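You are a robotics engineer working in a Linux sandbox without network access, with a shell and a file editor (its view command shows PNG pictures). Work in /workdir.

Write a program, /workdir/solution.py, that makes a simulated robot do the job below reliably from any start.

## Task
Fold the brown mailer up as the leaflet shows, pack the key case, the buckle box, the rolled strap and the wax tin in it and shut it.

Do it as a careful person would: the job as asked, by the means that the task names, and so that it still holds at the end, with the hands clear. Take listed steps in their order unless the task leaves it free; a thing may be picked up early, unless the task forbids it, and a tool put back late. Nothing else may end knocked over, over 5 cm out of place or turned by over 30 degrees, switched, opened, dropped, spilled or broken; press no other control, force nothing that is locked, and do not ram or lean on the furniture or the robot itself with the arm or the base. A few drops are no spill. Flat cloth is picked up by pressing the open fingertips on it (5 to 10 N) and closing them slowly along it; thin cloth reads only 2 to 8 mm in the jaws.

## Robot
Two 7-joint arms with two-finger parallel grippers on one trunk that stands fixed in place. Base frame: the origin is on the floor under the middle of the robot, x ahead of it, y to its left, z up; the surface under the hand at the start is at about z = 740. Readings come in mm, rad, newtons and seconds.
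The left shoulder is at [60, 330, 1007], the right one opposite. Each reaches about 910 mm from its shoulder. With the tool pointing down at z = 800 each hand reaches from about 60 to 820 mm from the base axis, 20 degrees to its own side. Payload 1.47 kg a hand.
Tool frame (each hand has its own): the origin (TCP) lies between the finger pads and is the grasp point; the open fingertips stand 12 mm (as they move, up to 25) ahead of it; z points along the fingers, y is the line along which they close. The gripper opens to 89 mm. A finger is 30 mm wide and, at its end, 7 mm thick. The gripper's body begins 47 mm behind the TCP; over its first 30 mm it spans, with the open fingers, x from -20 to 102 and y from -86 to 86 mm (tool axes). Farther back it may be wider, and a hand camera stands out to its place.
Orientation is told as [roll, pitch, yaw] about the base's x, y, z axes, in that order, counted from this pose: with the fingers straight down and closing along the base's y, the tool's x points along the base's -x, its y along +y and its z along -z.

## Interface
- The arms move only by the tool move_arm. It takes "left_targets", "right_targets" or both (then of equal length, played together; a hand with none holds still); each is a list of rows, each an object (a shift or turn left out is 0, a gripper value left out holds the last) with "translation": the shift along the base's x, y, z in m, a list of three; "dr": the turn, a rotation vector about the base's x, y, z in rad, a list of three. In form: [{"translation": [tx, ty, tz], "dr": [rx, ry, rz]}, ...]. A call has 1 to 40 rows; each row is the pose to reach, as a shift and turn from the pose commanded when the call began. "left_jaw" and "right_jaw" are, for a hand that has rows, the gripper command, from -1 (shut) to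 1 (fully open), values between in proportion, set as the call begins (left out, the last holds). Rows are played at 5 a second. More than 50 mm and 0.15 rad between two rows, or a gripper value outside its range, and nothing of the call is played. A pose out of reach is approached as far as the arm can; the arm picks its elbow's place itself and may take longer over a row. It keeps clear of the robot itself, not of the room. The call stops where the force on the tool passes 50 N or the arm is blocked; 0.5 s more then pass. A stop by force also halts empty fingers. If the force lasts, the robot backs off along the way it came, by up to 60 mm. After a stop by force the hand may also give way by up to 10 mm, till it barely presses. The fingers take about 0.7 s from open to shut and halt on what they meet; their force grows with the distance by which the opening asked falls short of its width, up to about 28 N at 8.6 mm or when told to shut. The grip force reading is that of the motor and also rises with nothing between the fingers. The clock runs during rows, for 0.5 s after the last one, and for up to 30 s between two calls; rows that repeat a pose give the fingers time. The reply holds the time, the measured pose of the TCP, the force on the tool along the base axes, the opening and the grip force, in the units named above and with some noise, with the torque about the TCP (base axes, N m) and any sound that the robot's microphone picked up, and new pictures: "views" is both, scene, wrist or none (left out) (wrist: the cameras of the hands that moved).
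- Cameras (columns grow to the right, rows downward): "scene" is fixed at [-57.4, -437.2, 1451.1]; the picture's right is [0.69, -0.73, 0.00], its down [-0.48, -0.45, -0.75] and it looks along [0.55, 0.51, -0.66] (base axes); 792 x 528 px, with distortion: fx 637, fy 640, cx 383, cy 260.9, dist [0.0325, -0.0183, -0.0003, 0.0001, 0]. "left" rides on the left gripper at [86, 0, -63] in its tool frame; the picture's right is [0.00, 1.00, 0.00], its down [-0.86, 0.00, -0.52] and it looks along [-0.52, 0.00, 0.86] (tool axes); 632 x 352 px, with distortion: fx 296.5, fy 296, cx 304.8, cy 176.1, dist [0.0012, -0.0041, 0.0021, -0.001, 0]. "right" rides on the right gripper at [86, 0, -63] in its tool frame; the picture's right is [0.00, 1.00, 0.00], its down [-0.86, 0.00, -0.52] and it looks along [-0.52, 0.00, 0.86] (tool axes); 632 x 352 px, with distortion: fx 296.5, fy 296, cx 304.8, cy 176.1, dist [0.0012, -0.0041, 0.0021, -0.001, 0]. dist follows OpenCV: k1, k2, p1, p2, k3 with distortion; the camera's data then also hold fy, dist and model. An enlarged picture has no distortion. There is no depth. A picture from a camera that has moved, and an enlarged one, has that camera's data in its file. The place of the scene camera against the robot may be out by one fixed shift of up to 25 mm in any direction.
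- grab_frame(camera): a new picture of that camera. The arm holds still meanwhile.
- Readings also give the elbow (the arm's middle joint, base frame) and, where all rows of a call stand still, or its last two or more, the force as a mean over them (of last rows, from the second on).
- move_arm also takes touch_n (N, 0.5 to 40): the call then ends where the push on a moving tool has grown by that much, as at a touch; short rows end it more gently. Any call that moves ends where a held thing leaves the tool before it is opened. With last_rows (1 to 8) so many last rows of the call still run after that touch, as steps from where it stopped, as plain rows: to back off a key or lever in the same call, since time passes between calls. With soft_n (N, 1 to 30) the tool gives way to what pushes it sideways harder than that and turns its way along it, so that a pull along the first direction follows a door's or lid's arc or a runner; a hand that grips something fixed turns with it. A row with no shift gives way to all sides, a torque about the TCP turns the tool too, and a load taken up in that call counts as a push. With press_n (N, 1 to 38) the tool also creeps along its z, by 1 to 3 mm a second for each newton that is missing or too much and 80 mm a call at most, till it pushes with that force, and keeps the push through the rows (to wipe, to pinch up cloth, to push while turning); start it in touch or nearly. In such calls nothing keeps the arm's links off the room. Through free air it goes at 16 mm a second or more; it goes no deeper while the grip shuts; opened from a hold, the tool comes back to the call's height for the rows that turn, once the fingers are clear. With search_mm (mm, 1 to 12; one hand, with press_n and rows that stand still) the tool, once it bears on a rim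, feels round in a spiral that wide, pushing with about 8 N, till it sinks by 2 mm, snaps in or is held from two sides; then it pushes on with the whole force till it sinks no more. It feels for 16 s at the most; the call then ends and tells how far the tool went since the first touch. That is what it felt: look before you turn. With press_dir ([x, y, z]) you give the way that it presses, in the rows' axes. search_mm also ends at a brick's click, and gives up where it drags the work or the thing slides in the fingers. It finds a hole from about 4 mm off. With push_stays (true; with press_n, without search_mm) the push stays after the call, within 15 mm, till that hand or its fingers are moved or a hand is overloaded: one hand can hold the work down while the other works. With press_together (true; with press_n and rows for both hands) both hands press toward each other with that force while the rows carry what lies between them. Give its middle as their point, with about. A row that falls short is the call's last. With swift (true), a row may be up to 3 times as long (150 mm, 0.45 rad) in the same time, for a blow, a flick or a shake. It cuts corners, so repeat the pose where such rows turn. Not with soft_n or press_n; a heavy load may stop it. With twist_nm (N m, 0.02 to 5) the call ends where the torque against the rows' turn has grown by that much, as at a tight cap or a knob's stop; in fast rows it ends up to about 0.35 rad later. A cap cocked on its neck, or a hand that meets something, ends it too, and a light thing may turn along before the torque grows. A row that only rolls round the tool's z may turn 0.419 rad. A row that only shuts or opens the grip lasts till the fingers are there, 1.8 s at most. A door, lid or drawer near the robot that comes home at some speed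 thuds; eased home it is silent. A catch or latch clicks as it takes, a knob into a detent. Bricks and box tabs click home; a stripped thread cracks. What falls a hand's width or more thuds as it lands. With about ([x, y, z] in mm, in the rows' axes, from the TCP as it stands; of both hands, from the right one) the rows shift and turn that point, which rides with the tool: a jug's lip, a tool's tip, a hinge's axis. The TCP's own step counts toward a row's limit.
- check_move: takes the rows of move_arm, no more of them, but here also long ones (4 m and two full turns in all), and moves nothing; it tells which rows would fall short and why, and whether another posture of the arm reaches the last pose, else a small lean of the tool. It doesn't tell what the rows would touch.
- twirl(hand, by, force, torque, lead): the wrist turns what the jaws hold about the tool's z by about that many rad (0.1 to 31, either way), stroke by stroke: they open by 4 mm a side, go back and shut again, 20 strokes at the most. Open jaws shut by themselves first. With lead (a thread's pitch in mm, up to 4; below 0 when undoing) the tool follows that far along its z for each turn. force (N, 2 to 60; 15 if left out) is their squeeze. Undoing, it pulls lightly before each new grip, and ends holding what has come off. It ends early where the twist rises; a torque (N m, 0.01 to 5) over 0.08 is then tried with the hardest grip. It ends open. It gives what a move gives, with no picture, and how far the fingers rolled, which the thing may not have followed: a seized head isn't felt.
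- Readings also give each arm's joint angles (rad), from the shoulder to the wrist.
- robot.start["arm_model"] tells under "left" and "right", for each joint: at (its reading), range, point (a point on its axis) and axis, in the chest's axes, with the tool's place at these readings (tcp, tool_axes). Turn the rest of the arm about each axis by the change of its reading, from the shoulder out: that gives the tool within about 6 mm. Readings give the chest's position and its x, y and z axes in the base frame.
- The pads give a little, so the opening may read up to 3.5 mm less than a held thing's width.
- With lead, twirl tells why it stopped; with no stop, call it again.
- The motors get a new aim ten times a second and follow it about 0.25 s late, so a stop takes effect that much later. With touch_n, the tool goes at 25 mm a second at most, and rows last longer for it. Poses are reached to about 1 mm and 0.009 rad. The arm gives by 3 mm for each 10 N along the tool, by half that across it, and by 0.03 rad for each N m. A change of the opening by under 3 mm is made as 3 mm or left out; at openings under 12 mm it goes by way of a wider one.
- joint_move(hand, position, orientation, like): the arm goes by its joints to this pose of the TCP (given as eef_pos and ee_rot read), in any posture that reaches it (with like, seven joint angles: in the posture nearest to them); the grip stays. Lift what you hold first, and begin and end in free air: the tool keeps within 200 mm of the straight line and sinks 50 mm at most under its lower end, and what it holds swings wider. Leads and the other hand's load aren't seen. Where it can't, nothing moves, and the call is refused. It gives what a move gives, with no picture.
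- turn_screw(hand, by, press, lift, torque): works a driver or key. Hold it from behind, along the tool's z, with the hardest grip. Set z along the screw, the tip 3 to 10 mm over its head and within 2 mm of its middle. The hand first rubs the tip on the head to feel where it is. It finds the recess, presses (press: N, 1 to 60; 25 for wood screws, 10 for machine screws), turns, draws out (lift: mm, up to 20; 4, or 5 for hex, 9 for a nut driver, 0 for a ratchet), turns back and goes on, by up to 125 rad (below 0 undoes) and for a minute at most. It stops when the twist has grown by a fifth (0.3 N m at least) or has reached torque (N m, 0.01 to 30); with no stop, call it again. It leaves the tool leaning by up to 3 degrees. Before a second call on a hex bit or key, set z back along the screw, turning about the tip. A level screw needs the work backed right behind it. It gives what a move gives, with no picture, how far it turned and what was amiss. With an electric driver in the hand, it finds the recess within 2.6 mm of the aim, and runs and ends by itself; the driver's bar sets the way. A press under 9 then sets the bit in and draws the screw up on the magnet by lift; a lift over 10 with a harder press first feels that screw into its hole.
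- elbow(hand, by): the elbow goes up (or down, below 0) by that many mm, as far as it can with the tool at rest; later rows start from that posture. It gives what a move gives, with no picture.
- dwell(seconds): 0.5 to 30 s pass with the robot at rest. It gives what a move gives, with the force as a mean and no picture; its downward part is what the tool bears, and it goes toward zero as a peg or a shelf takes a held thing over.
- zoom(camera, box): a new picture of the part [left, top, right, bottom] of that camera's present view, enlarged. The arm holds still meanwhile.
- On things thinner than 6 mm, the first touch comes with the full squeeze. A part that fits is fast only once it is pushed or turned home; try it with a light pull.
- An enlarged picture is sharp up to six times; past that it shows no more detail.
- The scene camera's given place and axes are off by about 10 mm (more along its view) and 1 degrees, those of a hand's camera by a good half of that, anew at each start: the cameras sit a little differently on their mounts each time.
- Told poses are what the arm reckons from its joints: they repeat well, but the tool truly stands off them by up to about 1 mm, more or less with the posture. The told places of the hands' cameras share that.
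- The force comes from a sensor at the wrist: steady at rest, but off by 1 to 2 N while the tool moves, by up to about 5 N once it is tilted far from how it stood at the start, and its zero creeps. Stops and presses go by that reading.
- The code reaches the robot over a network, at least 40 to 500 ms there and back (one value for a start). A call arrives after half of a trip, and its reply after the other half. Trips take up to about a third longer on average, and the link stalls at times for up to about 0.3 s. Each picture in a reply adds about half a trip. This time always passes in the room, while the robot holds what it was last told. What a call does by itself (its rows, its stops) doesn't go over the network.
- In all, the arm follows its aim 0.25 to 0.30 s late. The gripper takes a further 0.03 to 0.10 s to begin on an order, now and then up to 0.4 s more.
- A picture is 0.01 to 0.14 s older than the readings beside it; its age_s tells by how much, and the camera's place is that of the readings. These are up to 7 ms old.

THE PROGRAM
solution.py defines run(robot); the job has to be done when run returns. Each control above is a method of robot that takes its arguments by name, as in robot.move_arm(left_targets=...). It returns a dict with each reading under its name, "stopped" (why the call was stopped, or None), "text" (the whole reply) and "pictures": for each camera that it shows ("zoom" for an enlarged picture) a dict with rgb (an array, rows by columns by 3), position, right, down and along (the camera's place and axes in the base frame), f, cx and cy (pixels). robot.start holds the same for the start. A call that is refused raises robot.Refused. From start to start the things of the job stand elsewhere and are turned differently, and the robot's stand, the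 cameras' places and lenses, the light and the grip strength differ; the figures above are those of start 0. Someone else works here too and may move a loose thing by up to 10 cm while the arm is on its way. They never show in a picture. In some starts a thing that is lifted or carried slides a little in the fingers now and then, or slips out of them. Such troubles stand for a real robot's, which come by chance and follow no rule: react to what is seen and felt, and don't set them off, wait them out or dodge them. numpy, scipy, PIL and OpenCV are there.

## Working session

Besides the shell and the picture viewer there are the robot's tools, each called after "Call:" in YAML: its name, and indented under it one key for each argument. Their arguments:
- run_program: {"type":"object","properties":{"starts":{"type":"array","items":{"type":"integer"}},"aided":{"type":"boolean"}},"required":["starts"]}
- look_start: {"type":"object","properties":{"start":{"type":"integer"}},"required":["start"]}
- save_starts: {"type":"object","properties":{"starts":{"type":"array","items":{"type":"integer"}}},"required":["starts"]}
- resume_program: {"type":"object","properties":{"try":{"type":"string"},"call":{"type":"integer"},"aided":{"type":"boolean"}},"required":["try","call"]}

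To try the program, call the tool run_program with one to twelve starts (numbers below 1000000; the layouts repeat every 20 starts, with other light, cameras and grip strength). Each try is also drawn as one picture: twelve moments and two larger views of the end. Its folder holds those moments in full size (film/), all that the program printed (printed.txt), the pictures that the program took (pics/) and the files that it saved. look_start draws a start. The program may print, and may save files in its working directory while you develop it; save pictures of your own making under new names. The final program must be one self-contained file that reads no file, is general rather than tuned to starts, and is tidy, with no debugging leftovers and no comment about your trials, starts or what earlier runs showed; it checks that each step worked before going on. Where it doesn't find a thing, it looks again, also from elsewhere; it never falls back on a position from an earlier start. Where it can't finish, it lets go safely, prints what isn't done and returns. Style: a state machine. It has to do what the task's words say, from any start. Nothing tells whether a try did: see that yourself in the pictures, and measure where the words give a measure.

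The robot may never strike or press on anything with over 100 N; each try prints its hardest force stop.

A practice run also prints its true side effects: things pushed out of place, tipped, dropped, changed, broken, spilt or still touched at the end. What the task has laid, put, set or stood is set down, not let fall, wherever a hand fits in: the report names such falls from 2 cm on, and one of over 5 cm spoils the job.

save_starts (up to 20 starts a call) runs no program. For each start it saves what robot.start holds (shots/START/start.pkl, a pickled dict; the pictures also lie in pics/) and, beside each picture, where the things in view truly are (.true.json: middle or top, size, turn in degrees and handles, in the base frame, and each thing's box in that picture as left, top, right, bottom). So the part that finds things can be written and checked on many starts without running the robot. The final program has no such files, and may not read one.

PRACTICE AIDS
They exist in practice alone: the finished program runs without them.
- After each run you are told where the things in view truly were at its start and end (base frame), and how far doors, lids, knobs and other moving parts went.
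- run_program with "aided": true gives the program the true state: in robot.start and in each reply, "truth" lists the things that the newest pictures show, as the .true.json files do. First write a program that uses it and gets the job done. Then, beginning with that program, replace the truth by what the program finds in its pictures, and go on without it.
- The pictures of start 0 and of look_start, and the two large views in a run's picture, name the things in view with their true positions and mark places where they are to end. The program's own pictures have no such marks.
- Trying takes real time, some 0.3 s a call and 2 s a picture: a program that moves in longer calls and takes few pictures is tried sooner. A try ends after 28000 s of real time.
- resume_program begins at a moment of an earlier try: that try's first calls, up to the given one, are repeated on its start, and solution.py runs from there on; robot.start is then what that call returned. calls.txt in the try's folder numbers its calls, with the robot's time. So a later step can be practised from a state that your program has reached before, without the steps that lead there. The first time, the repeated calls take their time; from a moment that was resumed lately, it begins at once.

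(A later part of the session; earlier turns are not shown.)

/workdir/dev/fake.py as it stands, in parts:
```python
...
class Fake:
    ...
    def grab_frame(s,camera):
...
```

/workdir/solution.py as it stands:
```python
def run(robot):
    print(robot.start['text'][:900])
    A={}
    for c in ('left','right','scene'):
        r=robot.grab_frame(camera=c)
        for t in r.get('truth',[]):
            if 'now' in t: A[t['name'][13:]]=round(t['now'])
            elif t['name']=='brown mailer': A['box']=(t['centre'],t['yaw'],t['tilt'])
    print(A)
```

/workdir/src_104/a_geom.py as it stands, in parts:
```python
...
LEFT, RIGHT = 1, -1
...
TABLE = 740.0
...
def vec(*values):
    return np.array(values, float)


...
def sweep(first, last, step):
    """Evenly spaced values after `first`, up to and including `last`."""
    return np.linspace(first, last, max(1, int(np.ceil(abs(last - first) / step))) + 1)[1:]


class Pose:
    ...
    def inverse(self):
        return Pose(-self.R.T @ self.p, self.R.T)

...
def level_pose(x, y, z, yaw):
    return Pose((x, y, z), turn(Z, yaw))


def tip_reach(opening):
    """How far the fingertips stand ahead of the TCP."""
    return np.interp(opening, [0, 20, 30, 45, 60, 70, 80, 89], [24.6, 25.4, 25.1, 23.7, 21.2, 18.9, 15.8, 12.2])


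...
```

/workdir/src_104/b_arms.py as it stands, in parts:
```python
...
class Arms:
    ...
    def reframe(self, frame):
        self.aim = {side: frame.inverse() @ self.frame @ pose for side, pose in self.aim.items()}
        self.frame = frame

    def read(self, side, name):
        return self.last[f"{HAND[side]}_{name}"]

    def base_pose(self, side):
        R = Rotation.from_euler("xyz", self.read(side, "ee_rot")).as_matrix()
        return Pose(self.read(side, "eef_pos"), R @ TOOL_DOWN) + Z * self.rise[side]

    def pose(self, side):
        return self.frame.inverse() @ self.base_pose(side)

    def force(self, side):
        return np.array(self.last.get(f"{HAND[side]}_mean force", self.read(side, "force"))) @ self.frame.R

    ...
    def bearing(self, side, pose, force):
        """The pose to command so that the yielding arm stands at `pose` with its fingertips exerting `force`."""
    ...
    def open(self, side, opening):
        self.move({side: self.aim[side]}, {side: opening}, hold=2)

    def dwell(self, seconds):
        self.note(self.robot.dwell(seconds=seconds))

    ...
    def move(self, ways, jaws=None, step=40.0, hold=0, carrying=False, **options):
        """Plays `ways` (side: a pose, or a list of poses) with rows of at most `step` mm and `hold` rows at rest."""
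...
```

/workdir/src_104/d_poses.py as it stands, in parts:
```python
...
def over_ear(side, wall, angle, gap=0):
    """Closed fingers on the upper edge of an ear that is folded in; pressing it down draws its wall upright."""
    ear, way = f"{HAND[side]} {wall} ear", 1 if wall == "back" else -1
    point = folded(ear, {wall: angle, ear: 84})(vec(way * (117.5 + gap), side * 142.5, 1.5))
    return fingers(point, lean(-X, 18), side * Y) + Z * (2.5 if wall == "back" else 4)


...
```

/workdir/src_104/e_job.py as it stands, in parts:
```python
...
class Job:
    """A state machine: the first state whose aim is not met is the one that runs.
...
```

Call:
resume_program:
  try: "109_start184"
  call: 335
  aided: true

```text
start 184: the program ran to its end; ended at 730 s after 3 calls; force stops 0; side effects: mailer is still touched; mailer left side is still touched; mailer left inner is still touched; picture: runs/110_start184/film.png
truly, at the start (base frame, mm): brown mailer middle [400.0, 254.0, 741.0], turned -88.0 degrees; key case middle [279.0, -162.0, 758.0], turned 13.0 degrees; brown mailer inside top [404.0, 254.0, 743.0], turned -88.0 degrees; buckle box middle [298.0, -252.0, 759.0], turned 13.0 degrees; rolled strap middle [392.0, -230.0, 759.0], turned 13.0 degrees; wax tin middle [377.0, -139.0, 758.0], turned 13.0 degrees; brown mailer back wall middle [496.0, 257.0, 741.0], turned to -0.0 degrees (shut 90.0, open 0.0); brown mailer right back ear middle [499.0, 129.0, 741.0], turned to 0.0 degrees (shut 90.0, open 0.0); brown mailer right lid wing middle [595.0, 145.0, 741.0], turned to 0.0 degrees (shut 90.0, open 0.0); brown mailer lid middle [590.0, 260.0, 741.0], turned to 0.0 degrees (shut 90.0, open 0.0); brown mailer right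 outer wall middle [405.0, 119.0, 741.0], turned to 0.0 degrees (shut 90.0, open 0.0); spares board middle [333.0, -203.0, 744.0], turned 13.0 degrees; brown mailer right wall top middle [406.0, 84.0, 741.0], turned to 0.0 degrees (shut 90.0, open 0.0); brown mailer right inner wall middle [407.0, 50.0, 741.0], turned to 0.0 degrees (shut 90.0, open 0.0); brown mailer left back ear middle [490.0, 386.0, 741.0], turned to 0.0 degrees (shut 90.0, open 0.0); brown mailer tuck flap middle [680.0, 263.0, 741.0], turned to -0.0 degrees (shut 90.0, open 0.0)
truly, at the end (base frame, mm): brown mailer middle [470.0, 214.0, 741.0], turned -71.0 degrees; key case middle [279.0, -162.0, 758.0], turned 13.0 degrees; brown mailer inside top [474.0, 215.0, 743.0], turned -71.0 degrees; buckle box middle [298.0, -252.0, 759.0], turned 13.0 degrees; rolled strap middle [392.0, -230.0, 759.0], turned 13.0 degrees; wax tin middle [377.0, -139.0, 758.0], turned 13.0 degrees; brown mailer left inner wall middle [439.0, 305.0, 776.0], turned to 110.9 degrees (shut 90.0, open 0.0); brown mailer left outer wall middle [437.0, 311.0, 773.0], turned to 90.4 degrees (shut 90.0, open 0.0); brown mailer left wall top middle [438.0, 308.0, 806.0], turned to 69.1 degrees (shut 90.0, open 0.0); brown mailer right front ear middle [468.0, 102.0, 774.0], turned to 79.6 degrees (shut 90.0, open 0.0); brown mailer right back ear middle [542.0, 126.0, 775.0], turned to 77.1 degrees (shut 90.0, open 0.0); brown mailer right outer wall middle [513.0, 87.0, 751.0], turned to 17.1 degrees (shut 90.0, open 0.0); brown mailer left back ear middle [475.0, 321.0, 775.0], turned to 90.0 degrees (shut 90.0, open 0.0); brown mailer front wall middle [407.0, 192.0, 773.0], turned to 85.8 degrees (shut 90.0, open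 0.0); brown mailer back wall middle [534.0, 235.0, 773.0], turned to 83.4 degrees (shut 90.0, open 0.0); brown mailer right wall top middle [524.0, 56.0, 761.0], turned to 0.7 degrees (shut 90.0, open 0.0)
truly, parts that move: brown mailer back wall turns from 90 (shut) to 0 (open) degrees: -0 at the start, -0 to 102.4 on the way, 83.4 at the end; brown mailer right back ear turns from 90 (shut) to 0 (open) degrees: 0 at the start, -1.9 to 137.2 on the way, 77.1 at the end; brown mailer right lid wing turns from 90 (shut) to 0 (open) degrees: 0 at the start, 0 to 0 on the way, -0 at the end; brown mailer lid turns from 90 (shut) to 0 (open) degrees: 0 at the start, -2 to 14.8 on the way, 0.4 at the end; brown mailer right outer wall turns from 90 (shut) to 0 (open) degrees: 0 at the start, -0.1 to 46.5 on the way, 17.1 at the end; brown mailer right wall top turns from 90 (shut) to 0 (open) degrees: 0 at the start, -0.7 to 5 on the way, 0.7 at the end; brown mailer right inner wall turns from 90 (shut) to 0 (open) degrees: 0 at the start, -0.1 to 4 on the way, 0.9 at the end; brown mailer left back ear turns from 90 (shut) to 0 (open) degrees: 0 at the start, -1.3 to 139.3 on the way, 90 at the end
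t: 728.6
left_eef_pos: [400.2, 294.6, 789.0]
left_ee_rot: [-0.009, 0.293, -2.817]
left_force: [-3.2, 8.2, 4.4]
left_mean force: [-2.4, 7.42, 3.33]
left_moment: [-0.03, 0.19, -0.05]
left_gripper_width: 9.2
left_finger_force: 11.0
left_joint angles: [-0.909, -0.25, 1.243, 2.897, 0.447, 0.11, 0.236]
left_elbow: [64.9, 255.0, 1295.1]
right_eef_pos: [483.2, 154.1, 769.8]
right_ee_rot: [0.004, -0.342, 1.892]
right_force: [-0.7, -1.0, 25.1]
right_mean force: [-0.74, -0.96, 25.09]
right_moment: [-0.18, -0.02, -0.01]
right_gripper_width: 0.0
right_finger_force: 13.6
right_joint angles: [0.651, 0.75, 0.155, 1.618, 0.335, 0.663, 1.754]
right_elbow: [244.0, -180.0, 1185.8]
left joints allow a turn about the tool's z of: [4.014, -0.698]
chest position: [-0.2, -0.2, 1007.1]
chest axes: [[1.0, 0.0, 0.0006], [0.0, 1.0, 0.0], [-0.0006, 0.0, 1.0]]
{'box': ([470.0, 214.0, 741.0], -71.0, 0), 'left front ear': 90, 'left inner wall': 111, 'left outer wall': 90, 'left wall top': 69, 'right front ear': 80, 'right back ear': 77, 'right outer wall': 17, 'left back ear': 90, 'front wall': 86, 'back wall': 83, 'right wall top': 1}
```

Call:
resume_program:
  try: "109_start184"
  call: 342
  aided: true

```text
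start 184: the program ran to its end; ended at 742 s after 3 calls; force stops 0; side effects: mailer is still touched; mailer left roll is still touched; picture: runs/111_start184/film.png
truly, at the start (base frame, mm): brown mailer middle [400.0, 254.0, 741.0], turned -88.0 degrees; key case middle [279.0, -162.0, 758.0], turned 13.0 degrees; brown mailer inside top [404.0, 254.0, 743.0], turned -88.0 degrees; buckle box middle [298.0, -252.0, 759.0], turned 13.0 degrees; rolled strap middle [392.0, -230.0, 759.0], turned 13.0 degrees; wax tin middle [377.0, -139.0, 758.0], turned 13.0 degrees; brown mailer back wall middle [496.0, 257.0, 741.0], turned to -0.0 degrees (shut 90.0, open 0.0); brown mailer right back ear middle [499.0, 129.0, 741.0], turned to 0.0 degrees (shut 90.0, open 0.0); brown mailer right lid wing middle [595.0, 145.0, 741.0], turned to 0.0 degrees (shut 90.0, open 0.0); brown mailer lid middle [590.0, 260.0, 741.0], turned to 0.0 degrees (shut 90.0, open 0.0); brown mailer right outer wall middle [405.0, 119.0, 741.0], turned to 0.0 degrees (shut 90.0, open 0.0); spares board middle [333.0, -203.0, 744.0], turned 13.0 degrees; brown mailer right wall top middle [406.0, 84.0, 741.0], turned to 0.0 degrees (shut 90.0, open 0.0); brown mailer right inner wall middle [407.0, 50.0, 741.0], turned to 0.0 degrees (shut 90.0, open 0.0); brown mailer left back ear middle [490.0, 386.0, 741.0], turned to 0.0 degrees (shut 90.0, open 0.0); brown mailer tuck flap middle [680.0, 263.0, 741.0], turned to -0.0 degrees (shut 90.0, open 0.0)
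truly, at the end (base frame, mm): brown mailer middle [470.0, 214.0, 741.0], turned -71.0 degrees; key case middle [279.0, -162.0, 758.0], turned 13.0 degrees; brown mailer inside top [474.0, 215.0, 743.0], turned -71.0 degrees; buckle box middle [298.0, -252.0, 759.0], turned 13.0 degrees; rolled strap middle [392.0, -230.0, 759.0], turned 13.0 degrees; wax tin middle [377.0, -139.0, 758.0], turned 13.0 degrees; brown mailer left wall top middle [438.0, 308.0, 806.0], turned to 69.5 degrees (shut 90.0, open 0.0); brown mailer right front ear middle [468.0, 102.0, 774.0], turned to 79.6 degrees (shut 90.0, open 0.0); brown mailer right back ear middle [542.0, 126.0, 775.0], turned to 77.1 degrees (shut 90.0, open 0.0); brown mailer left inner wall middle [439.0, 305.0, 776.0], turned to 109.0 degrees (shut 90.0, open 0.0); brown mailer left outer wall middle [437.0, 311.0, 773.0], turned to 89.8 degrees (shut 90.0, open 0.0); brown mailer right outer wall middle [513.0, 87.0, 751.0], turned to 17.1 degrees (shut 90.0, open 0.0); brown mailer front wall middle [407.0, 192.0, 773.0], turned to 85.8 degrees (shut 90.0, open 0.0); brown mailer back wall middle [534.0, 235.0, 773.0], turned to 83.4 degrees (shut 90.0, open 0.0); brown mailer left back ear middle [475.0, 321.0, 775.0], turned to 89.6 degrees (shut 90.0, open 0.0); brown mailer right wall top middle [524.0, 56.0, 761.0], turned to 0.7 degrees (shut 90.0, open 0.0)
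truly, parts that move: brown mailer back wall turns from 90 (shut) to 0 (open) degrees: -0 at the start, -0 to 83.4 on the way, 83.4 at the end; brown mailer right back ear turns from 90 (shut) to 0 (open) degrees: 0 at the start, 0 to 77.1 on the way, 77.1 at the end; brown mailer right lid wing turns from 90 (shut) to 0 (open) degrees: 0 at the start, 0 to 0 on the way, 0 at the end; brown mailer lid turns from 90 (shut) to 0 (open) degrees: 0 at the start, 0 to 0 on the way, 0 at the end; brown mailer right outer wall turns from 90 (shut) to 0 (open) degrees: 0 at the start, 0 to 17.1 on the way, 17.1 at the end; brown mailer right wall top turns from 90 (shut) to 0 (open) degrees: 0 at the start, 0 to 0.7 on the way, 0.7 at the end; brown mailer right inner wall turns from 90 (shut) to 0 (open) degrees: 0 at the start, 0 to 0.8 on the way, 0.8 at the end; brown mailer left back ear turns from 90 (shut) to 0 (open) degrees: 0 at the start, 0 to 89.6 on the way, 89.6 at the end
t: 740.4
left_eef_pos: [400.3, 292.5, 834.8]
left_ee_rot: [-0.007, 0.288, -2.822]
left_force: [-0.5, 0.9, 22.3]
left_moment: [-0.16, 0.23, -0.02]
left_gripper_width: 0.0
left_finger_force: 14.4
left_joint angles: [-0.621, -0.459, 0.946, 2.868, 0.56, 0.37, 0.131]
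left_elbow: [2.0, 235.9, 1283.0]
right_eef_pos: [483.2, 154.2, 770.2]
right_ee_rot: [0.002, -0.342, 1.891]
right_force: [-0.3, -0.3, 24.5]
right_moment: [-0.17, -0.04, -0.01]
right_gripper_width: 0.0
right_finger_force: 14.0
right_joint angles: [0.651, 0.75, 0.157, 1.618, 0.337, 0.661, 1.752]
right_elbow: [244.0, -179.1, 1185.9]
left joints allow a turn about the tool's z of: [4.014, -2.094]
chest position: [-0.6, -0.3, 1006.9]
chest axes: [[1.0, 0.0, 0.0007], [0.0, 1.0, 0.0003], [-0.0007, -0.0003, 1.0]]
{'box': ([470.0, 214.0, 741.0], -71.0, 0), 'left wall top': 70, 'right front ear': 80, 'right back ear': 77, 'left inner wall': 109, 'left outer wall': 90, 'right outer wall': 17, 'front wall': 86, 'back wall': 83, 'left back ear': 90, 'right wall top': 1}
```

```bash
cd /workdir; cat > dev/probe.py <<'E'
def run(robot):
    r=robot.start
    print(r['stopped'], {k:v for k,v in r.items() if any(w in k for w in('eef_pos','_force','width','heard'))})
    A={}
    for c in ('left','right','scene'):
        r=robot.grab_frame(camera=c)
        for t in r.get('truth',[]):
            if 'now' in t: A[t['name'][13:]]=round(t['now'])
            elif t['name']=='brown mailer': A['box']=(t['centre'],t['yaw'],t['tilt'])
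    print(A)
E
cp dev/probe.py solution.py
```

```text
(no output)
```

Call:
resume_program:
  try: "109_start184"
  call: 326
  aided: true

```text
start 184: the program ran to its end; ended at 708 s after 3 calls; force stops 0; side effects: mailer right back ear is still touched; mailer left side is still touched; mailer left inner is still touched; picture: runs/112_start184/film.png
truly, at the start (base frame, mm): brown mailer middle [400.0, 254.0, 741.0], turned -88.0 degrees; key case middle [279.0, -162.0, 758.0], turned 13.0 degrees; brown mailer inside top [404.0, 254.0, 743.0], turned -88.0 degrees; buckle box middle [298.0, -252.0, 759.0], turned 13.0 degrees; rolled strap middle [392.0, -230.0, 759.0], turned 13.0 degrees; wax tin middle [377.0, -139.0, 758.0], turned 13.0 degrees; brown mailer back wall middle [496.0, 257.0, 741.0], turned to -0.0 degrees (shut 90.0, open 0.0); brown mailer right back ear middle [499.0, 129.0, 741.0], turned to 0.0 degrees (shut 90.0, open 0.0); brown mailer right lid wing middle [595.0, 145.0, 741.0], turned to 0.0 degrees (shut 90.0, open 0.0); brown mailer lid middle [590.0, 260.0, 741.0], turned to 0.0 degrees (shut 90.0, open 0.0); brown mailer right outer wall middle [405.0, 119.0, 741.0], turned to 0.0 degrees (shut 90.0, open 0.0); spares board middle [333.0, -203.0, 744.0], turned 13.0 degrees; brown mailer right wall top middle [406.0, 84.0, 741.0], turned to 0.0 degrees (shut 90.0, open 0.0); brown mailer right inner wall middle [407.0, 50.0, 741.0], turned to 0.0 degrees (shut 90.0, open 0.0); brown mailer left back ear middle [490.0, 386.0, 741.0], turned to 0.0 degrees (shut 90.0, open 0.0); brown mailer tuck flap middle [680.0, 263.0, 741.0], turned to -0.0 degrees (shut 90.0, open 0.0)
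truly, at the end (base frame, mm): brown mailer middle [470.0, 211.0, 741.0], turned -71.0 degrees; key case middle [279.0, -162.0, 758.0], turned 13.0 degrees; brown mailer inside top [474.0, 212.0, 743.0], turned -71.0 degrees; buckle box middle [298.0, -252.0, 759.0], turned 13.0 degrees; rolled strap middle [392.0, -230.0, 759.0], turned 13.0 degrees; wax tin middle [377.0, -139.0, 758.0], turned 13.0 degrees; brown mailer left wall top middle [436.0, 310.0, 806.0], turned to 69.9 degrees (shut 90.0, open 0.0); brown mailer right back ear middle [540.0, 123.0, 772.0], turned to 77.5 degrees (shut 90.0, open 0.0); brown mailer left inner wall middle [446.0, 281.0, 794.0], turned to 49.5 degrees (shut 90.0, open 0.0); brown mailer left outer wall middle [436.0, 311.0, 773.0], turned to 85.7 degrees (shut 90.0, open 0.0); brown mailer right front ear middle [469.0, 99.0, 774.0], turned to 79.6 degrees (shut 90.0, open 0.0); brown mailer right lid wing middle [571.0, 124.0, 868.0], turned to -0.0 degrees (shut 90.0, open 0.0); brown mailer right outer wall middle [514.0, 85.0, 751.0], turned to 17.0 degrees (shut 90.0, open 0.0); brown mailer right wall top middle [525.0, 53.0, 761.0], turned to 0.7 degrees (shut 90.0, open 0.0); brown mailer left back ear middle [472.0, 318.0, 772.0], turned to 89.2 degrees (shut 90.0, open 0.0); brown mailer right inner wall middle [535.0, 23.0, 772.0], turned to 0.9 degrees (shut 90.0, open 0.0)
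truly, parts that move: brown mailer back wall turns from 90 (shut) to 0 (open) degrees: -0 at the start, -0 to 102.4 on the way, 69.4 at the end; brown mailer right back ear turns from 90 (shut) to 0 (open) degrees: 0 at the start, -1.9 to 137.2 on the way, 77.5 at the end; brown mailer right lid wing turns from 90 (shut) to 0 (open) degrees: 0 at the start, 0 to 0 on the way, -0 at the end; brown mailer lid turns from 90 (shut) to 0 (open) degrees: 0 at the start, -2 to 14.8 on the way, 0.4 at the end; brown mailer right outer wall turns from 90 (shut) to 0 (open) degrees: 0 at the start, -0.1 to 46.5 on the way, 17 at the end; brown mailer right wall top turns from 90 (shut) to 0 (open) degrees: 0 at the start, -0.7 to 5 on the way, 0.7 at the end; brown mailer right inner wall turns from 90 (shut) to 0 (open) degrees: 0 at the start, -0.1 to 4 on the way, 0.9 at the end; brown mailer left back ear turns from 90 (shut) to 0 (open) degrees: 0 at the start, -1.3 to 139.3 on the way, 89.2 at the end
stopped in row 7 (left hand): the held thing left the tool; the commanded pose is now the measured one {'left_eef_pos': [399.2, 302.0, 821.3], 'left_force': [0.4, -0.8, 3.3], 'left_gripper_width': 23.2, 'left_finger_force': 2.3, 'right_eef_pos': [516.0, 117.3, 818.8], 'right_force': [-0.2, 0.0, 0.6], 'right_gripper_width': 0.0, 'right_finger_force': 16.3}
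{'box': ([470.0, 211.0, 741.0], -71.0, 0), 'left wall top': 70, 'left front ear': 89, 'right back ear': 78, 'left inner wall': 50, 'left outer wall': 86, 'right front ear': 80, 'right lid wing': 0, 'right outer wall': 17, 'right wall top': 1, 'left back ear': 89, 'right inner wall': 1}
```

```bash
cd /workdir; cp cand_104.py solution.py; for r in 100_start135 100_start149 100_start152 100_start156; do echo $r; awk '/== roll the left/{p=1} /== tip the lid/{p=0} p' runs/$r/trace.txt | cut -c1-170 | sed -n 1,34p; done | head -120; grep -n "ear" src/a_geom.py
```

```text
100_start135
== roll the left side in at call 255 t508
   look [469.4 207.7  17. ] misfit 0.001 0.4s err [ 0.4 -1.3  0. ] {'RFE': (84, 79)}
265 t528 L[0 0 1]w0 R[-1 -0 0]w0 (469,209,-0) 17/0 
   look [469.  208.3  17.1] misfit 0.001 0.5s err [-0.  -0.7  0.1] {'LFE': (87, 82), 'LBE': (85, 80), 'RFE': (85, 79)}
270 t533 L[0 0 0]w0 R[-2 -1 17]w0 (470,209,-0) 17/0 
271 t534 L[0 1 0]w0 R[-1 -0 27]w0 (470,209,-0) 17/0 
272 t539 L[1 1 0]w0 R[-1 -0 27]w0 (470,209,-0) 17/0 LT=6 LI=6 LO=82 LFE=88
273 t540 L[0 1 0]w60 R[-1 0 26]w0 (470,209,-0) 17/0 LO=84
274 t544 L[1 2 3]w60 R[-1 -0 27]w0 (470,209,-0) 17/0 LBE=100 LT=39 LI=41 LO=92 LFE=106
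275 t546 L[1 0 2]w50 R[-1 -0 1]w0 (470,209,-0) 17/0 LBE=96 LI=44 LO=90 LFE=90 STOP stopped in row 4 (left hand): the held thing left the tool; the commanded pose is now t
276 t548 L[1 0 3]w50 R[-2 -0 28]w0 (470,209,-0) 17/0 LBE=93 LI=46
277 t549 L[-0 0 3]w41 R[-2 -1 29]w0 (470,209,-0) 17/0 LI=48
278 t550 L[-0 0 3]w33 R[-2 -0 28]w0 (470,209,-0) 17/0 LI=46
279 t552 L[0 0 3]w25 R[-1 -1 3]w0 (470,209,-0) 17/0 LI=41 STOP stopped in row 3 (left hand): the held thing left the tool; the commanded pose is now the 
280 t553 L[-0 0 5]w26 R[-1 0 29]w0 (470,209,-0) 17/0 
281 t555 L[-0 1 5]w26 R[-1 0 0]w0 (470,209,-0) 17/0 
283 t559 L[-0 0 4]w26 R[0 -0 3]w0 (470,209,-0) 17/0 
284 t560 L[0 1 4]w26 R[-1 0 0]w0 (470,209,-0) 17/0 front=85
285 t562 L[-0 1 5]w26 R[-1 -0 0]w0 (470,209,-0) 17/0 
286 t566 L[-0 0 4]w26 R[-3 -0 4]w0 (470,209,-0) 17/0 LBE=90
287 t568 L[1 -0 5]w22 R[-3 -1 4]w0 (470,209,-0) 17/0 LT=73 LI=46
288 t571 L[1 -0 1]w20 R[-1 -0 2]w0 (470,209,-0) 17/0 LT=96 LI=48 STOP stopped in row 6 (left hand): the held thing left the tool; the commanded pose is now the 
289 t573 L[-1 -1 5]w20 R[-1 0 3]w0 (470,209,-0) 17/0 LT=98
290 t577 L[0 0 2]w26 R[-1 -0 3]w0 (469,210,-0) 17/0 LI=61
291 t580 L[-0 0 1]w27 R[-0 0 1]w0 (469,210,-0) 17/0 back=88
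293 t582 L[1 0 -0]w27 R[-2 -1 19]w0 (469,210,-0) 17/0 
294 t584 L[1 -0 -1]w27 R[-0 1 25]w0 (469,210,-0) 17/0 
295 t586 L[-0 2 1]w20 R[-0 1 25]w0 (469,210,-0) 17/0 back=84 LT=82 LI=85
296 t589 L[0 4 -4]w10 R[-1 -0 26]w0 (469,209,0) 17/0 LT=70 LI=110
297 t592 L[-7 6 12]w10 R[-0 -0 25]w0 (469,209,-0) 17/0 LT=75 LI=105
298 t594 L[0 0 -0]w30 R[-1 -0 26]w0 (469,209,-0) 17/0 LT=77 LI=102
300 t596 L[0 -0 -0]w0 R[-1 -0 26]w0 (469,209,-0) 17/0 
302 t599 L[-1 -1 15]w0 R[-0 -0 25]w0 (469,209,-0) 17/0 back=87 LT=81 LI=98 heard: click, click
303 t600 L[1 -0 20]w0 R[-0 0 25]w0 (469,209,-0) 17/0 LT=93 LI=88
100_start149
== roll the left side in at call 295 t583
   look [473.7 238.2  18.4] misfit 0.001 0.7s err [-0.3  0.2  0.4] {'LFE': (88, 81), 'RFE': (87, 80)}
305 t602 L[0 -0 -0]w0 R[0 -1 0]w0 (474,238,-0) 18/0 
   look [473.3 238.9  18.4] misfit 0.001 0.8s err [-0.7  0.9  0.4] {'LFE': (89, 81), 'RFE': (87, 80)}
310 t608 L[0 -0 -1]w0 R[-1 -1 20]w0 (474,238,-0) 18/0 
311 t610 L[0 -0 -0]w0 R[-0 -1 25]w0 (474,238,-0) 18/0 
312 t615 L[0 1 -0]w0 R[-0 -1 25]w0 (474,238,-0) 18/0 front=83 LO=81 LT=7 LI=6 LFE=88
313 t616 L[1 1 -0]w60 R[-0 -1 25]w0 (474,238,-0) 18/0 
314 t620 L[1 1 2]w60 R[-0 -0 25]w0 (474,238,-0) 18/0 LBE=98 LO=91 LT=40 LI=40 LFE=99
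315 t622 L[0 -1 2]w50 R[-0 -0 25]w0 (474,238,-0) 18/0 LBE=90 LO=87 LI=46 LFE=89
316 t624 L[-1 0 1]w43 R[-0 -0 25]w0 (474,238,-0) 18/0 LBE=94 LO=89 LT=39 LI=44
317 t625 L[-0 0 2]w33 R[-0 -0 25]w0 (474,238,-0) 18/0 LBE=88 LO=86
318 t626 L[-0 -0 2]w25 R[-0 -0 25]w0 (474,238,-0) 18/0 LBE=91 LT=38 LI=40
319 t628 L[-1 -0 2]w25 R[0 -1 -0]w0 (474,238,-0) 18/0 
321 t632 L[-0 -0 3]w25 R[1 -0 3]w0 (474,238,-0) 18/0 
322 t633 L[0 -0 2]w25 R[-0 -1 0]w0 (474,238,-0) 18/0 
324 t639 L[0 -0 2]w25 R[-2 -1 5]w0 (474,238,-0) 18/0 
325 t640 L[-0 -0 3]w23 R[-0 -1 2]w0 (474,238,-0) 18/0 LT=52 LI=45 STOP stopped in row 4 (left hand): the held thing left the tool; the commanded pose is now the 
326 t643 L[-0 -0 4]w22 R[-2 -1 5]w0 (474,239,-0) 19/0 RBE=80 LT=76
327 t645 L[0 -1 1]w20 R[-1 -1 2]w0 (474,239,-0) 19/0 LT=96 STOP stopped in row 5 (left hand): the held thing left the tool; the commanded pose is now the 
328 t647 L[0 -2 4]w20 R[-2 -1 5]w0 (475,239,-0) 19/0 RBE=78 LT=98 LI=48
329 t651 L[0 -2 1]w26 R[-2 -1 5]w0 (475,240,-0) 19/0 LI=61
330 t654 L[-0 0 1]w26 R[0 -1 0]w0 (474,240,-0) 19/0 back=87 front=86
332 t657 L[1 -0 -1]w26 R[-3 -2 21]w0 (474,240,-0) 19/0 
333 t659 L[2 -0 -1]w26 R[0 0 25]w0 (474,240,-0) 19/0 
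334 t661 L[-1 2 4]w20 R[0 0 25]w0 (474,240,-0) 19/0 back=84 LT=85 LI=81
335 t664 L[1 4 -3]w10 R[-1 -1 25]w0 (474,240,-0) 19/0 LT=70 LI=110
336 t667 L[-11 6 21]w10 R[0 -0 24]w0 (474,240,-0) 19/0 LT=72 LI=108
337 t668 L[-0 -0 -0]w30 R[-1 -1 25]w0 (474,240,-0) 19/0 LT=75 LI=104
339 t671 L[-0 0 -0]w0 R[-1 -1 26]w0 (474,240,-0) 19/0 
340 t673 L[-0 -0 -0]w0 R[-1 -1 26]w0 (474,240,-0) 19/0 
341 t675 L[0 -1 14]w0 R[-0 -0 25]w0 (474,240,-0) 19/0 back=87 front=88 LT=81 LI=99 heard: click, click
342 t676 L[0 -0 22]w0 R[-0 -0 25]w0 (474,240,-0) 19/0 LT=87 LI=92
344 t680 L[0 -0 -1]w0 R[-1 -1 25]w0 (474,240,-0) 19/0 
100_start152
== roll the left side in at call 292 t635
   look [474.3 211.3  17.9] misfit 0.001 0.6s err [ 0.3  0.3 -0.1] {'LFE': (90, 82), 'RFE': (85, 80)}
302 t656 L[-0 -0 -0]w0 R[0 1 0]w0 (474,211,-0) 18/0 
   look [473.9 211.5  17.9] misfit 0.000 0.8s err [-0.1  0.5 -0.1] {'LFE': (90, 82), 'RFE': (86, 80)}
307 t662 L[-1 -0 0]w0 R[-1 0 20]w0 (474,211,-0) 18/0 
308 t664 L[-1 -0 0]w0 R[-0 0 25]w0 (474,211,-0) 18/0 
309 t669 L[-0 1 0]w0 R[-0 0 25]w0 (474,211,-0) 18/0 LFE=88 LO=80 LT=8 LI=7
310 t671 L[-1 0 -0]w60 R[-0 -0 26]w0 (474,211,-0) 18/0 LO=83 LT=5 LI=5
311 t675 L[0 1 3]w60 R[-0 0 25]w0 (474,211,-0) 18/0 LFE=100 LO=91 LT=38 LI=41 LBE=98
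312 t677 L[0 -1 2]w52 R[-0 0 25]w0 (474,211,-0) 18/0 LFE=89 LO=86 LI=47 LBE=88
313 t678 L[-1 -1 2]w42 R[-0 0 25]w0 (474,211,-0) 18/0 LT=37 LI=49
314 t680 L[-1 -1 3]w35 R[-0 0 25]w0 (474,211,-0) 18/0 LI=46
315 t681 L[-1 -0 3]w26 R[-0 0 25]w0 (474,211,-0) 18/0 LI=42
316 t683 L[-1 -0 3]w26 R[0 1 0]w0 (474,211,-0) 18/0 
318 t687 L[-1 -0 3]w26 R[1 0 3]w0 (474,211,-0) 18/0 
319 t689 L[-1 -0 3]w26 R[0 0 0]w0 (474,211,-0) 18/0 
321 t695 L[-1 -0 3]w26 R[-1 0 4]w0 (474,211,-0) 18/0 
322 t698 L[-1 -0 5]w24 R[-1 0 4]w0 (474,211,-0) 18/0 LT=66 LI=51 STOP stopped in row 8 (left hand): the held thing left the tool; the commanded pose is now the 
323 t700 L[-1 1 6]w24 R[-2 -0 5]w0 (475,211,-0) 18/0 LT=68
324 t702 L[-1 -1 1]w21 R[-0 0 2]w0 (475,211,-0) 18/0 LO=88 LT=94 LI=47 STOP stopped in row 6 (left hand): the held thing left the tool; the commanded pose is now the 
325 t704 L[1 -1 4]w20 R[-1 0 4]w0 (475,212,-0) 18/0 LT=98
326 t708 L[0 -2 0]w26 R[-1 0 4]w0 (475,212,-0) 18/0 LI=62
327 t712 L[-0 -0 0]w26 R[-0 1 0]w0 (474,213,-0) 18/0 back=86 front=86
329 t715 L[1 -0 -0]w26 R[-2 -0 20]w0 (474,213,-0) 18/0 
330 t716 L[1 -0 -0]w26 R[-1 -0 27]w0 (474,213,-0) 18/0 
331 t720 L[-1 1 1]w20 R[-1 -0 27]w0 (474,213,-0) 18/0 back=84 LT=84 LI=82
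332 t722 L[-0 4 -4]w10 R[-1 -0 27]w0 (474,212,-0) 18/0 LT=71 LI=109
333 t726 L[-8 5 15]w10 R[-1 -0 26]w0 (474,212,-0) 18/0 LT=78 LI=102
334 t727 L[-0 -0 -0]w30 R[-1 -0 27]w0 (474,212,-0) 18/0 LI=100
336 t730 L[-0 -0 -0]w0 R[-1 -0 27]w0 (474,212,-0) 18/0 
338 t734 L[-2 -0 17]w0 R[-1 -0 26]w0 (474,212,-0) 18/0 back=88 front=88 LT=85 LI=95 heard: click, click
339 t735 L[-1 -1 20]w0 R[-1 -0 26]w0 (474,212,-0) 18/0 LT=90 LI=90
341 t740 L[-0 -0 -0]w0 R[-1 -0 27]w0 (474,212,-0) 18/0 
342 t742 L[-0 -1 -0]w0 R[0 1 -0]w0 (474,212,-0) 18/0 
100_start156
== roll the left side in at call 257 t517
   look [469.3 208.5  17.5] misfit 0.001 0.4s err [-0.7 -0.5 -0.5] {'RFE': (84, 79)}
267 t535 L[1 -0 -0]w0 R[0 -0 0]w0 (470,209,-0) 18/0 
   look [468.8 209.7  17.5] misfit 0.000 0.5s err [-1.2  0.7 -0.5] {'LFE': (86, 81), 'RFE': (84, 79)}
272 t540 L[1 0 -0]w0 R[-1 -1 20]w0 (470,209,-0) 18/0 
273 t541 L[1 -0 -0]w0 R[-0 -1 26]w0 (470,209,-0) 18/0 
274 t546 L[-0 0 -0]w0 R[-1 -1 26]w0 (470,209,-0) 18/0 front=83 LO=80 LFE=88 LI=6 LT=7
275 t548 L[0 0 -0]w60 R[-1 -1 26]w0 (470,209,-0) 18/0 LO=82 LI=5 LT=6
276 t552 L[1 1 3]w60 R[-0 -1 26]w0 (470,209,-0) 18/0 LO=91 LBE=98 LFE=99 LI=41 LT=38
277 t553 L[1 -1 2]w50 R[-0 -1 25]w0 (470,209,-0) 18/0 LO=86 LBE=88 LFE=89 LI=50
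278 t555 L[1 -0 2]w42 R[-0 -1 2]w0 (470,209,-0) 18/0 LI=48 STOP stopped in row 3 (left hand): the held thing left the tool; the commanded pose is now the 
279 t556 L[-1 0 2]w42 R[-2 -3 29]w0 (470,209,-0) 18/0 
280 t557 L[1 -0 2]w34 R[-2 -3 28]w0 (470,209,-0) 18/0 LT=36
281 t559 L[0 0 2]w27 R[-2 -3 28]w0 (470,209,-0) 18/0 LI=46 LT=38
139:    ear = [(66.5, 100), (66.5, 156), (70, 159.5), (108.7, 159.4), (122.4, 134.2), (124.5, 100)]
146:        panels[name + " front ear"] = flap("front", 100, ear, -1)
147:        panels[name + " back ear"] = flap("back", 100, ear)
170:# (x, y, yaw); end: where it is then slid to, clear of the tuck and where the open hand would not fit (x, y);
```

```bash
cd /workdir; cat > dev/p_sq.py <<'E'

np.set_printoptions(precision=1, suppress=True, linewidth=200)
def run(robot):
    job=Job(robot); arms=job.arms
    T=arms.base_pose(RIGHT)@over_ear(RIGHT,'front',88,30).inverse()
    print('frame',T.p,T.yaw)
    F=level_pose(*T.p[:2],TABLE,T.yaw); hand=arms.base_pose(RIGHT).p; F=F+(hand-F(over_ear(RIGHT,'front',88,30).p))
    print('frame',F.p); arms.reframe(F)
    r=robot.grab_frame(camera='scene'); r=robot.grab_frame(camera='right'); arms.dwell(.5)
    def show(tag):
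        D={t['name'][13:]:t for t in arms.last.get('truth',[]) if t['name'].startswith('brown mailer')}
        ear=D.get('right back ear')
        print(tag,'F',arms.force(RIGHT),'tip',arms.pose(RIGHT)(vec(0,0,tip_reach(0))),{k:round(t['now']) for k,t in D.items() if 'now' in t and ('back' in k or 'left in' in k or 'left wall' in k)},ear and F.inverse()(vec(*ear['centre'])),arms.last['stopped'] and arms.last['stopped'][:30])
    show('start')
    experiment(job,arms,show)
E
cat > dev/p_e1.py <<'E'
def experiment(job,arms,show):
    side=RIGHT; first=70; force=6
    tip = partial(over_ear, side, 'back')
    arms.move({side: [tip(first, 25), tip(first, 3)]}, step=25, hold=1); show('over'); job.robot.grab_frame(camera='right')
    for a in sweep(first, 87.5, 1.5):
        arms.move({side: arms.bearing(side, tip(a), -Z * np.interp(a - first, [0, 4], [0, force]))}); show('%.0f'%a)
    job.robot.grab_frame(camera='right')
E
cat src/a_geom.py src/b_arms.py src/c_vision.py src/d_poses.py src/e_job.py dev/p_sq.py dev/p_e1.py > solution.py; python3 -c "exec(open('solution.py').read()); print(over_ear(RIGHT,'back',70).p, over_ear(RIGHT,'back',87.5).p)"; sed -n 95,168p src/a_geom.py
```

```text
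[  35.  -104.4   92.1] [  16.5 -104.4   82.7]
    """The corners of either finger, in the tool's frame."""
    return [[(x, way * (opening / 2 + y), z) for x in (-17, 17) for y in (-1, 14) for z in (tip_reach(opening), -30)]
            for way in (1, -1)]


def fingers(point, back, camera, opening=0, finger=None):
    """The tool pose with the fingertips at `point`, the wrist towards `back` and the camera towards `camera`.

    `point` is midway between the tips or, where `finger` gives a direction, the inner edge of the tip on that side.
    """
    z = -unit(back)
    x = unit(camera - (camera @ z) * z)
    y = np.cross(z, x)
    across = 0 if finger is None else np.sign(finger @ y) * opening / 2
    return Pose(point - y * across - z * tip_reach(opening), np.column_stack([x, y, z]))


def viewing(target, back, camera, distance):
    """The tool pose whose camera looks at `target` from `distance` towards `back`, on the hand's side `camera`."""
    eye = fingers(target, back, camera).R
    R = eye @ turn(Y, 31.2)
    return Pose(target - eye[:, 2] * distance - R @ vec(86, 0, -63), R)


# ---------------------------------------------------------------- the mailer
# Its frame lies on the table under the middle of its floor, X towards the lid and Y to the left.

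CARD = 3.0


def both_sides(half):
    return half + [(x, -y) for x, y in reversed(half)]


def blank_panels():
    """name: (parent, outward direction, distance of the crease from the middle, outline in the flat blank)"""
    panels = {
        "floor": (None, None, 0, both_sides([(-64, 103), (64, 103)])),
        "front": ("floor", -X, 64, both_sides([(-64, 99.7), (-126.3, 99.7), (-126.3, 11), (-119, 7.8), (-115.5, 1)])),
        "back": ("floor", X, 64, both_sides([(64, 99.7), (127, 99.7)])),
        "lid": ("back", X, 127, both_sides([(127, 92), (252, 92)])),
        "tuck": ("lid", X, 252, both_sides([(252, 87), (286, 87), (294.5, 85.3), (301.5, 80.5), (306.3, 73.5),
                                            (308, 65)])),
    }
    ear = [(66.5, 100), (66.5, 156), (70, 159.5), (108.7, 159.4), (122.4, 134.2), (124.5, 100)]
    wing = [(128.5, 92), (131, 100), (135.3, 109.2), (142.6, 118.4), (152.7, 127.4), (165.6, 136.2), (182, 145.5),
            (225.4, 145.5), (244.5, 92)]
    inner = [(61, 173), (58, 233.5), (46, 233.5), (44.5, 236), (22.5, 236), (21, 233.5)]
    for side, name in HAND.items():
        def flap(parent, crease, outline, way=1):
            return parent, side * Y, crease, [(x * way, y * side) for x, y in outline]
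        panels[name + " front ear"] = flap("front", 100, ear, -1)
        panels[name + " back ear"] = flap("back", 100, ear)
        panels[name + " wing"] = flap("lid", 92, wing)
        panels[name + " outer"] = flap("floor", 103, [(-65, 103), (-65, 166), (65, 166), (65, 103)])
        panels[name + " top"] = flap(name + " outer", 166, [(-61, 166), (-61, 173), (61, 173), (61, 166)])
        panels[name + " inner"] = flap(name + " top", 173, inner + [(-x, y) for x, y in reversed(inner)])
    return panels


PANELS = blank_panels()


def folded(name, angles):
    """Where a panel's points go, from their place in the flat blank, with the creases at these angles."""
    parent, outward, crease, _ = PANELS[name]
    if parent is None:
        return Pose()
    R = turn(vec(outward[1], -outward[0], 0), angles.get(name, 0.0))
    pivot = outward * crease + Z * CARD / 2
    return folded(parent, angles) @ Pose(pivot - R @ pivot, R)


# ---------------------------------------------------------------- the goods
```

Call:
resume_program:
  try: "109_start184"
  call: 323
  aided: true

```text
start 184: the program ran to its end; ended at 715 s after 18 calls; force stops 0; side effects: mailer right back ear is still touched; mailer left inner is still touched; picture: runs/113_start184/film.png
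truly, at the start (base frame, mm): brown mailer middle [400.0, 254.0, 741.0], turned -88.0 degrees; key case middle [279.0, -162.0, 758.0], turned 13.0 degrees; brown mailer inside top [404.0, 254.0, 743.0], turned -88.0 degrees; buckle box middle [298.0, -252.0, 759.0], turned 13.0 degrees; rolled strap middle [392.0, -230.0, 759.0], turned 13.0 degrees; wax tin middle [377.0, -139.0, 758.0], turned 13.0 degrees; brown mailer back wall middle [496.0, 257.0, 741.0], turned to -0.0 degrees (shut 90.0, open 0.0); brown mailer right back ear middle [499.0, 129.0, 741.0], turned to 0.0 degrees (shut 90.0, open 0.0); brown mailer right lid wing middle [595.0, 145.0, 741.0], turned to 0.0 degrees (shut 90.0, open 0.0); brown mailer lid middle [590.0, 260.0, 741.0], turned to 0.0 degrees (shut 90.0, open 0.0); brown mailer right outer wall middle [405.0, 119.0, 741.0], turned to 0.0 degrees (shut 90.0, open 0.0); spares board middle [333.0, -203.0, 744.0], turned 13.0 degrees; brown mailer right wall top middle [406.0, 84.0, 741.0], turned to 0.0 degrees (shut 90.0, open 0.0); brown mailer right inner wall middle [407.0, 50.0, 741.0], turned to 0.0 degrees (shut 90.0, open 0.0); brown mailer left back ear middle [490.0, 386.0, 741.0], turned to 0.0 degrees (shut 90.0, open 0.0); brown mailer tuck flap middle [680.0, 263.0, 741.0], turned to -0.0 degrees (shut 90.0, open 0.0)
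truly, at the end (base frame, mm): brown mailer middle [470.0, 211.0, 741.0], turned -71.0 degrees; key case middle [279.0, -162.0, 758.0], turned 13.0 degrees; brown mailer inside top [473.0, 212.0, 743.0], turned -71.0 degrees; buckle box middle [298.0, -252.0, 759.0], turned 13.0 degrees; rolled strap middle [392.0, -230.0, 759.0], turned 13.0 degrees; wax tin middle [377.0, -139.0, 758.0], turned 13.0 degrees; brown mailer left wall top middle [436.0, 311.0, 807.0], turned to 38.8 degrees (shut 90.0, open 0.0); brown mailer right back ear middle [538.0, 122.0, 772.0], turned to 78.2 degrees (shut 90.0, open 0.0); brown mailer left inner wall middle [446.0, 280.0, 815.0], turned to 45.6 degrees (shut 90.0, open 0.0); brown mailer left outer wall middle [436.0, 311.0, 773.0], turned to 85.9 degrees (shut 90.0, open 0.0); brown mailer right front ear middle [467.0, 99.0, 774.0], turned to 79.6 degrees (shut 90.0, open 0.0); brown mailer right lid wing middle [569.0, 123.0, 868.0], turned to -0.0 degrees (shut 90.0, open 0.0); brown mailer right outer wall middle [512.0, 85.0, 751.0], turned to 18.3 degrees (shut 90.0, open 0.0); brown mailer right wall top middle [523.0, 53.0, 762.0], turned to 0.7 degrees (shut 90.0, open 0.0); brown mailer left back ear middle [472.0, 317.0, 772.0], turned to 89.2 degrees (shut 90.0, open 0.0); brown mailer right inner wall middle [533.0, 23.0, 774.0], turned to 0.9 degrees (shut 90.0, open 0.0)
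truly, parts that move: brown mailer back wall turns from 90 (shut) to 0 (open) degrees: -0 at the start, -0 to 102.4 on the way, 69.4 at the end; brown mailer right back ear turns from 90 (shut) to 0 (open) degrees: 0 at the start, -1.9 to 137.2 on the way, 78.2 at the end; brown mailer right lid wing turns from 90 (shut) to 0 (open) degrees: 0 at the start, 0 to 0 on the way, -0 at the end; brown mailer lid turns from 90 (shut) to 0 (open) degrees: 0 at the start, -2 to 14.8 on the way, 0.4 at the end; brown mailer right outer wall turns from 90 (shut) to 0 (open) degrees: 0 at the start, -0.1 to 46.5 on the way, 18.3 at the end; brown mailer right wall top turns from 90 (shut) to 0 (open) degrees: 0 at the start, -0.7 to 5 on the way, 0.7 at the end; brown mailer right inner wall turns from 90 (shut) to 0 (open) degrees: 0 at the start, -0.1 to 4 on the way, 0.9 at the end; brown mailer left back ear turns from 90 (shut) to 0 (open) degrees: 0 at the start, -1.3 to 139.3 on the way, 89.2 at the end
frame [468.3 212.4 739.2] 18.690093736317166
frame [468.3 212.4 739.2]
start F [ 0.3  0.1 -0.7] tip [ -24.4 -104.6   90.2] {'left wall top': 39, 'left inner wall': 46, 'left back ear': 88, 'right back ear': 79} [  48.8 -107.7   40.8] None
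over F [ 0.2  0.2 -0.5] tip [  43.1 -104.7   71.2] {'left wall top': 39, 'right back ear': 79, 'left inner wall': 46, 'left back ear': 88} [  48.8 -107.7   40.8] None
71 F [-0.1 -0.1  1.5] tip [  40.1 -105.3   66.7] {'left wall top': 39, 'right back ear': 79, 'left inner wall': 46, 'left back ear': 88} [  47.8 -107.4   39.8] None
73 F [-1.9 -0.6  4.5] tip [  37.7 -105.4   65.3] {'left wall top': 39, 'right back ear': 79, 'left inner wall': 46, 'left back ear': 88} [  45.6 -107.7   39.8] None
74 F [-2.  -0.7  5.3] tip [  36.1 -105.6   64.5] {'left wall top': 39, 'right back ear': 78, 'left inner wall': 46, 'left back ear': 88} [  44.7 -107.3   38.8] None
76 F [-1.9 -0.4  5.3] tip [  34.4 -105.6   63.7] {'left wall top': 39, 'right back ear': 78, 'left inner wall': 46, 'left back ear': 88} [  43.7 -107.    37.8] None
77 F [-2.1 -0.   4.9] tip [  32.7 -105.6   62.9] {'left wall top': 39, 'right back ear': 78, 'left inner wall': 46, 'left back ear': 88} [  43.4 -108.    37.8] None
79 F [-2.2 -0.1  5.2] tip [  31.3 -105.5   62.2] {'left wall top': 39, 'right back ear': 78, 'left inner wall': 46, 'left back ear': 89} [  42.4 -107.7   36.8] None
80 F [-2.  -0.1  4.9] tip [  29.9 -105.7   61.5] {'left wall top': 39, 'right back ear': 78, 'left inner wall': 46, 'left back ear': 89} [  41.5 -107.3   36.8] None
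82 F [-2.  -0.2  4.5] tip [  28.5 -105.7   60.6] {'left wall top': 39, 'right back ear': 78, 'left inner wall': 46, 'left back ear': 89} [  40.2 -108.    35.8] None
83 F [-1.9 -0.3  4.7] tip [  26.5 -105.8   59.3] {'left wall top': 39, 'right back ear': 78, 'left inner wall': 46, 'left back ear': 89} [  39.3 -107.6   34.8] None
85 F [-2.  -0.7  4.7] tip [  25.  -105.1   58.1] {'left wall top': 39, 'right back ear': 79, 'left inner wall': 46, 'left back ear': 89} [  38.3 -107.3   34.8] None
86 F [-1.9 -0.7  4.6] tip [  23.8 -105.3   57.1] {'left wall top': 39, 'right back ear': 78, 'left inner wall': 46, 'left back ear': 89} [  38.3 -107.3   33.8] None
88 F [-0.2  0.7  3.8] tip [  22.4 -105.6   56.3] {'left wall top': 39, 'right back ear': 78, 'left inner wall': 46, 'left back ear': 89} [  37.1 -107.9   32.8] None
```

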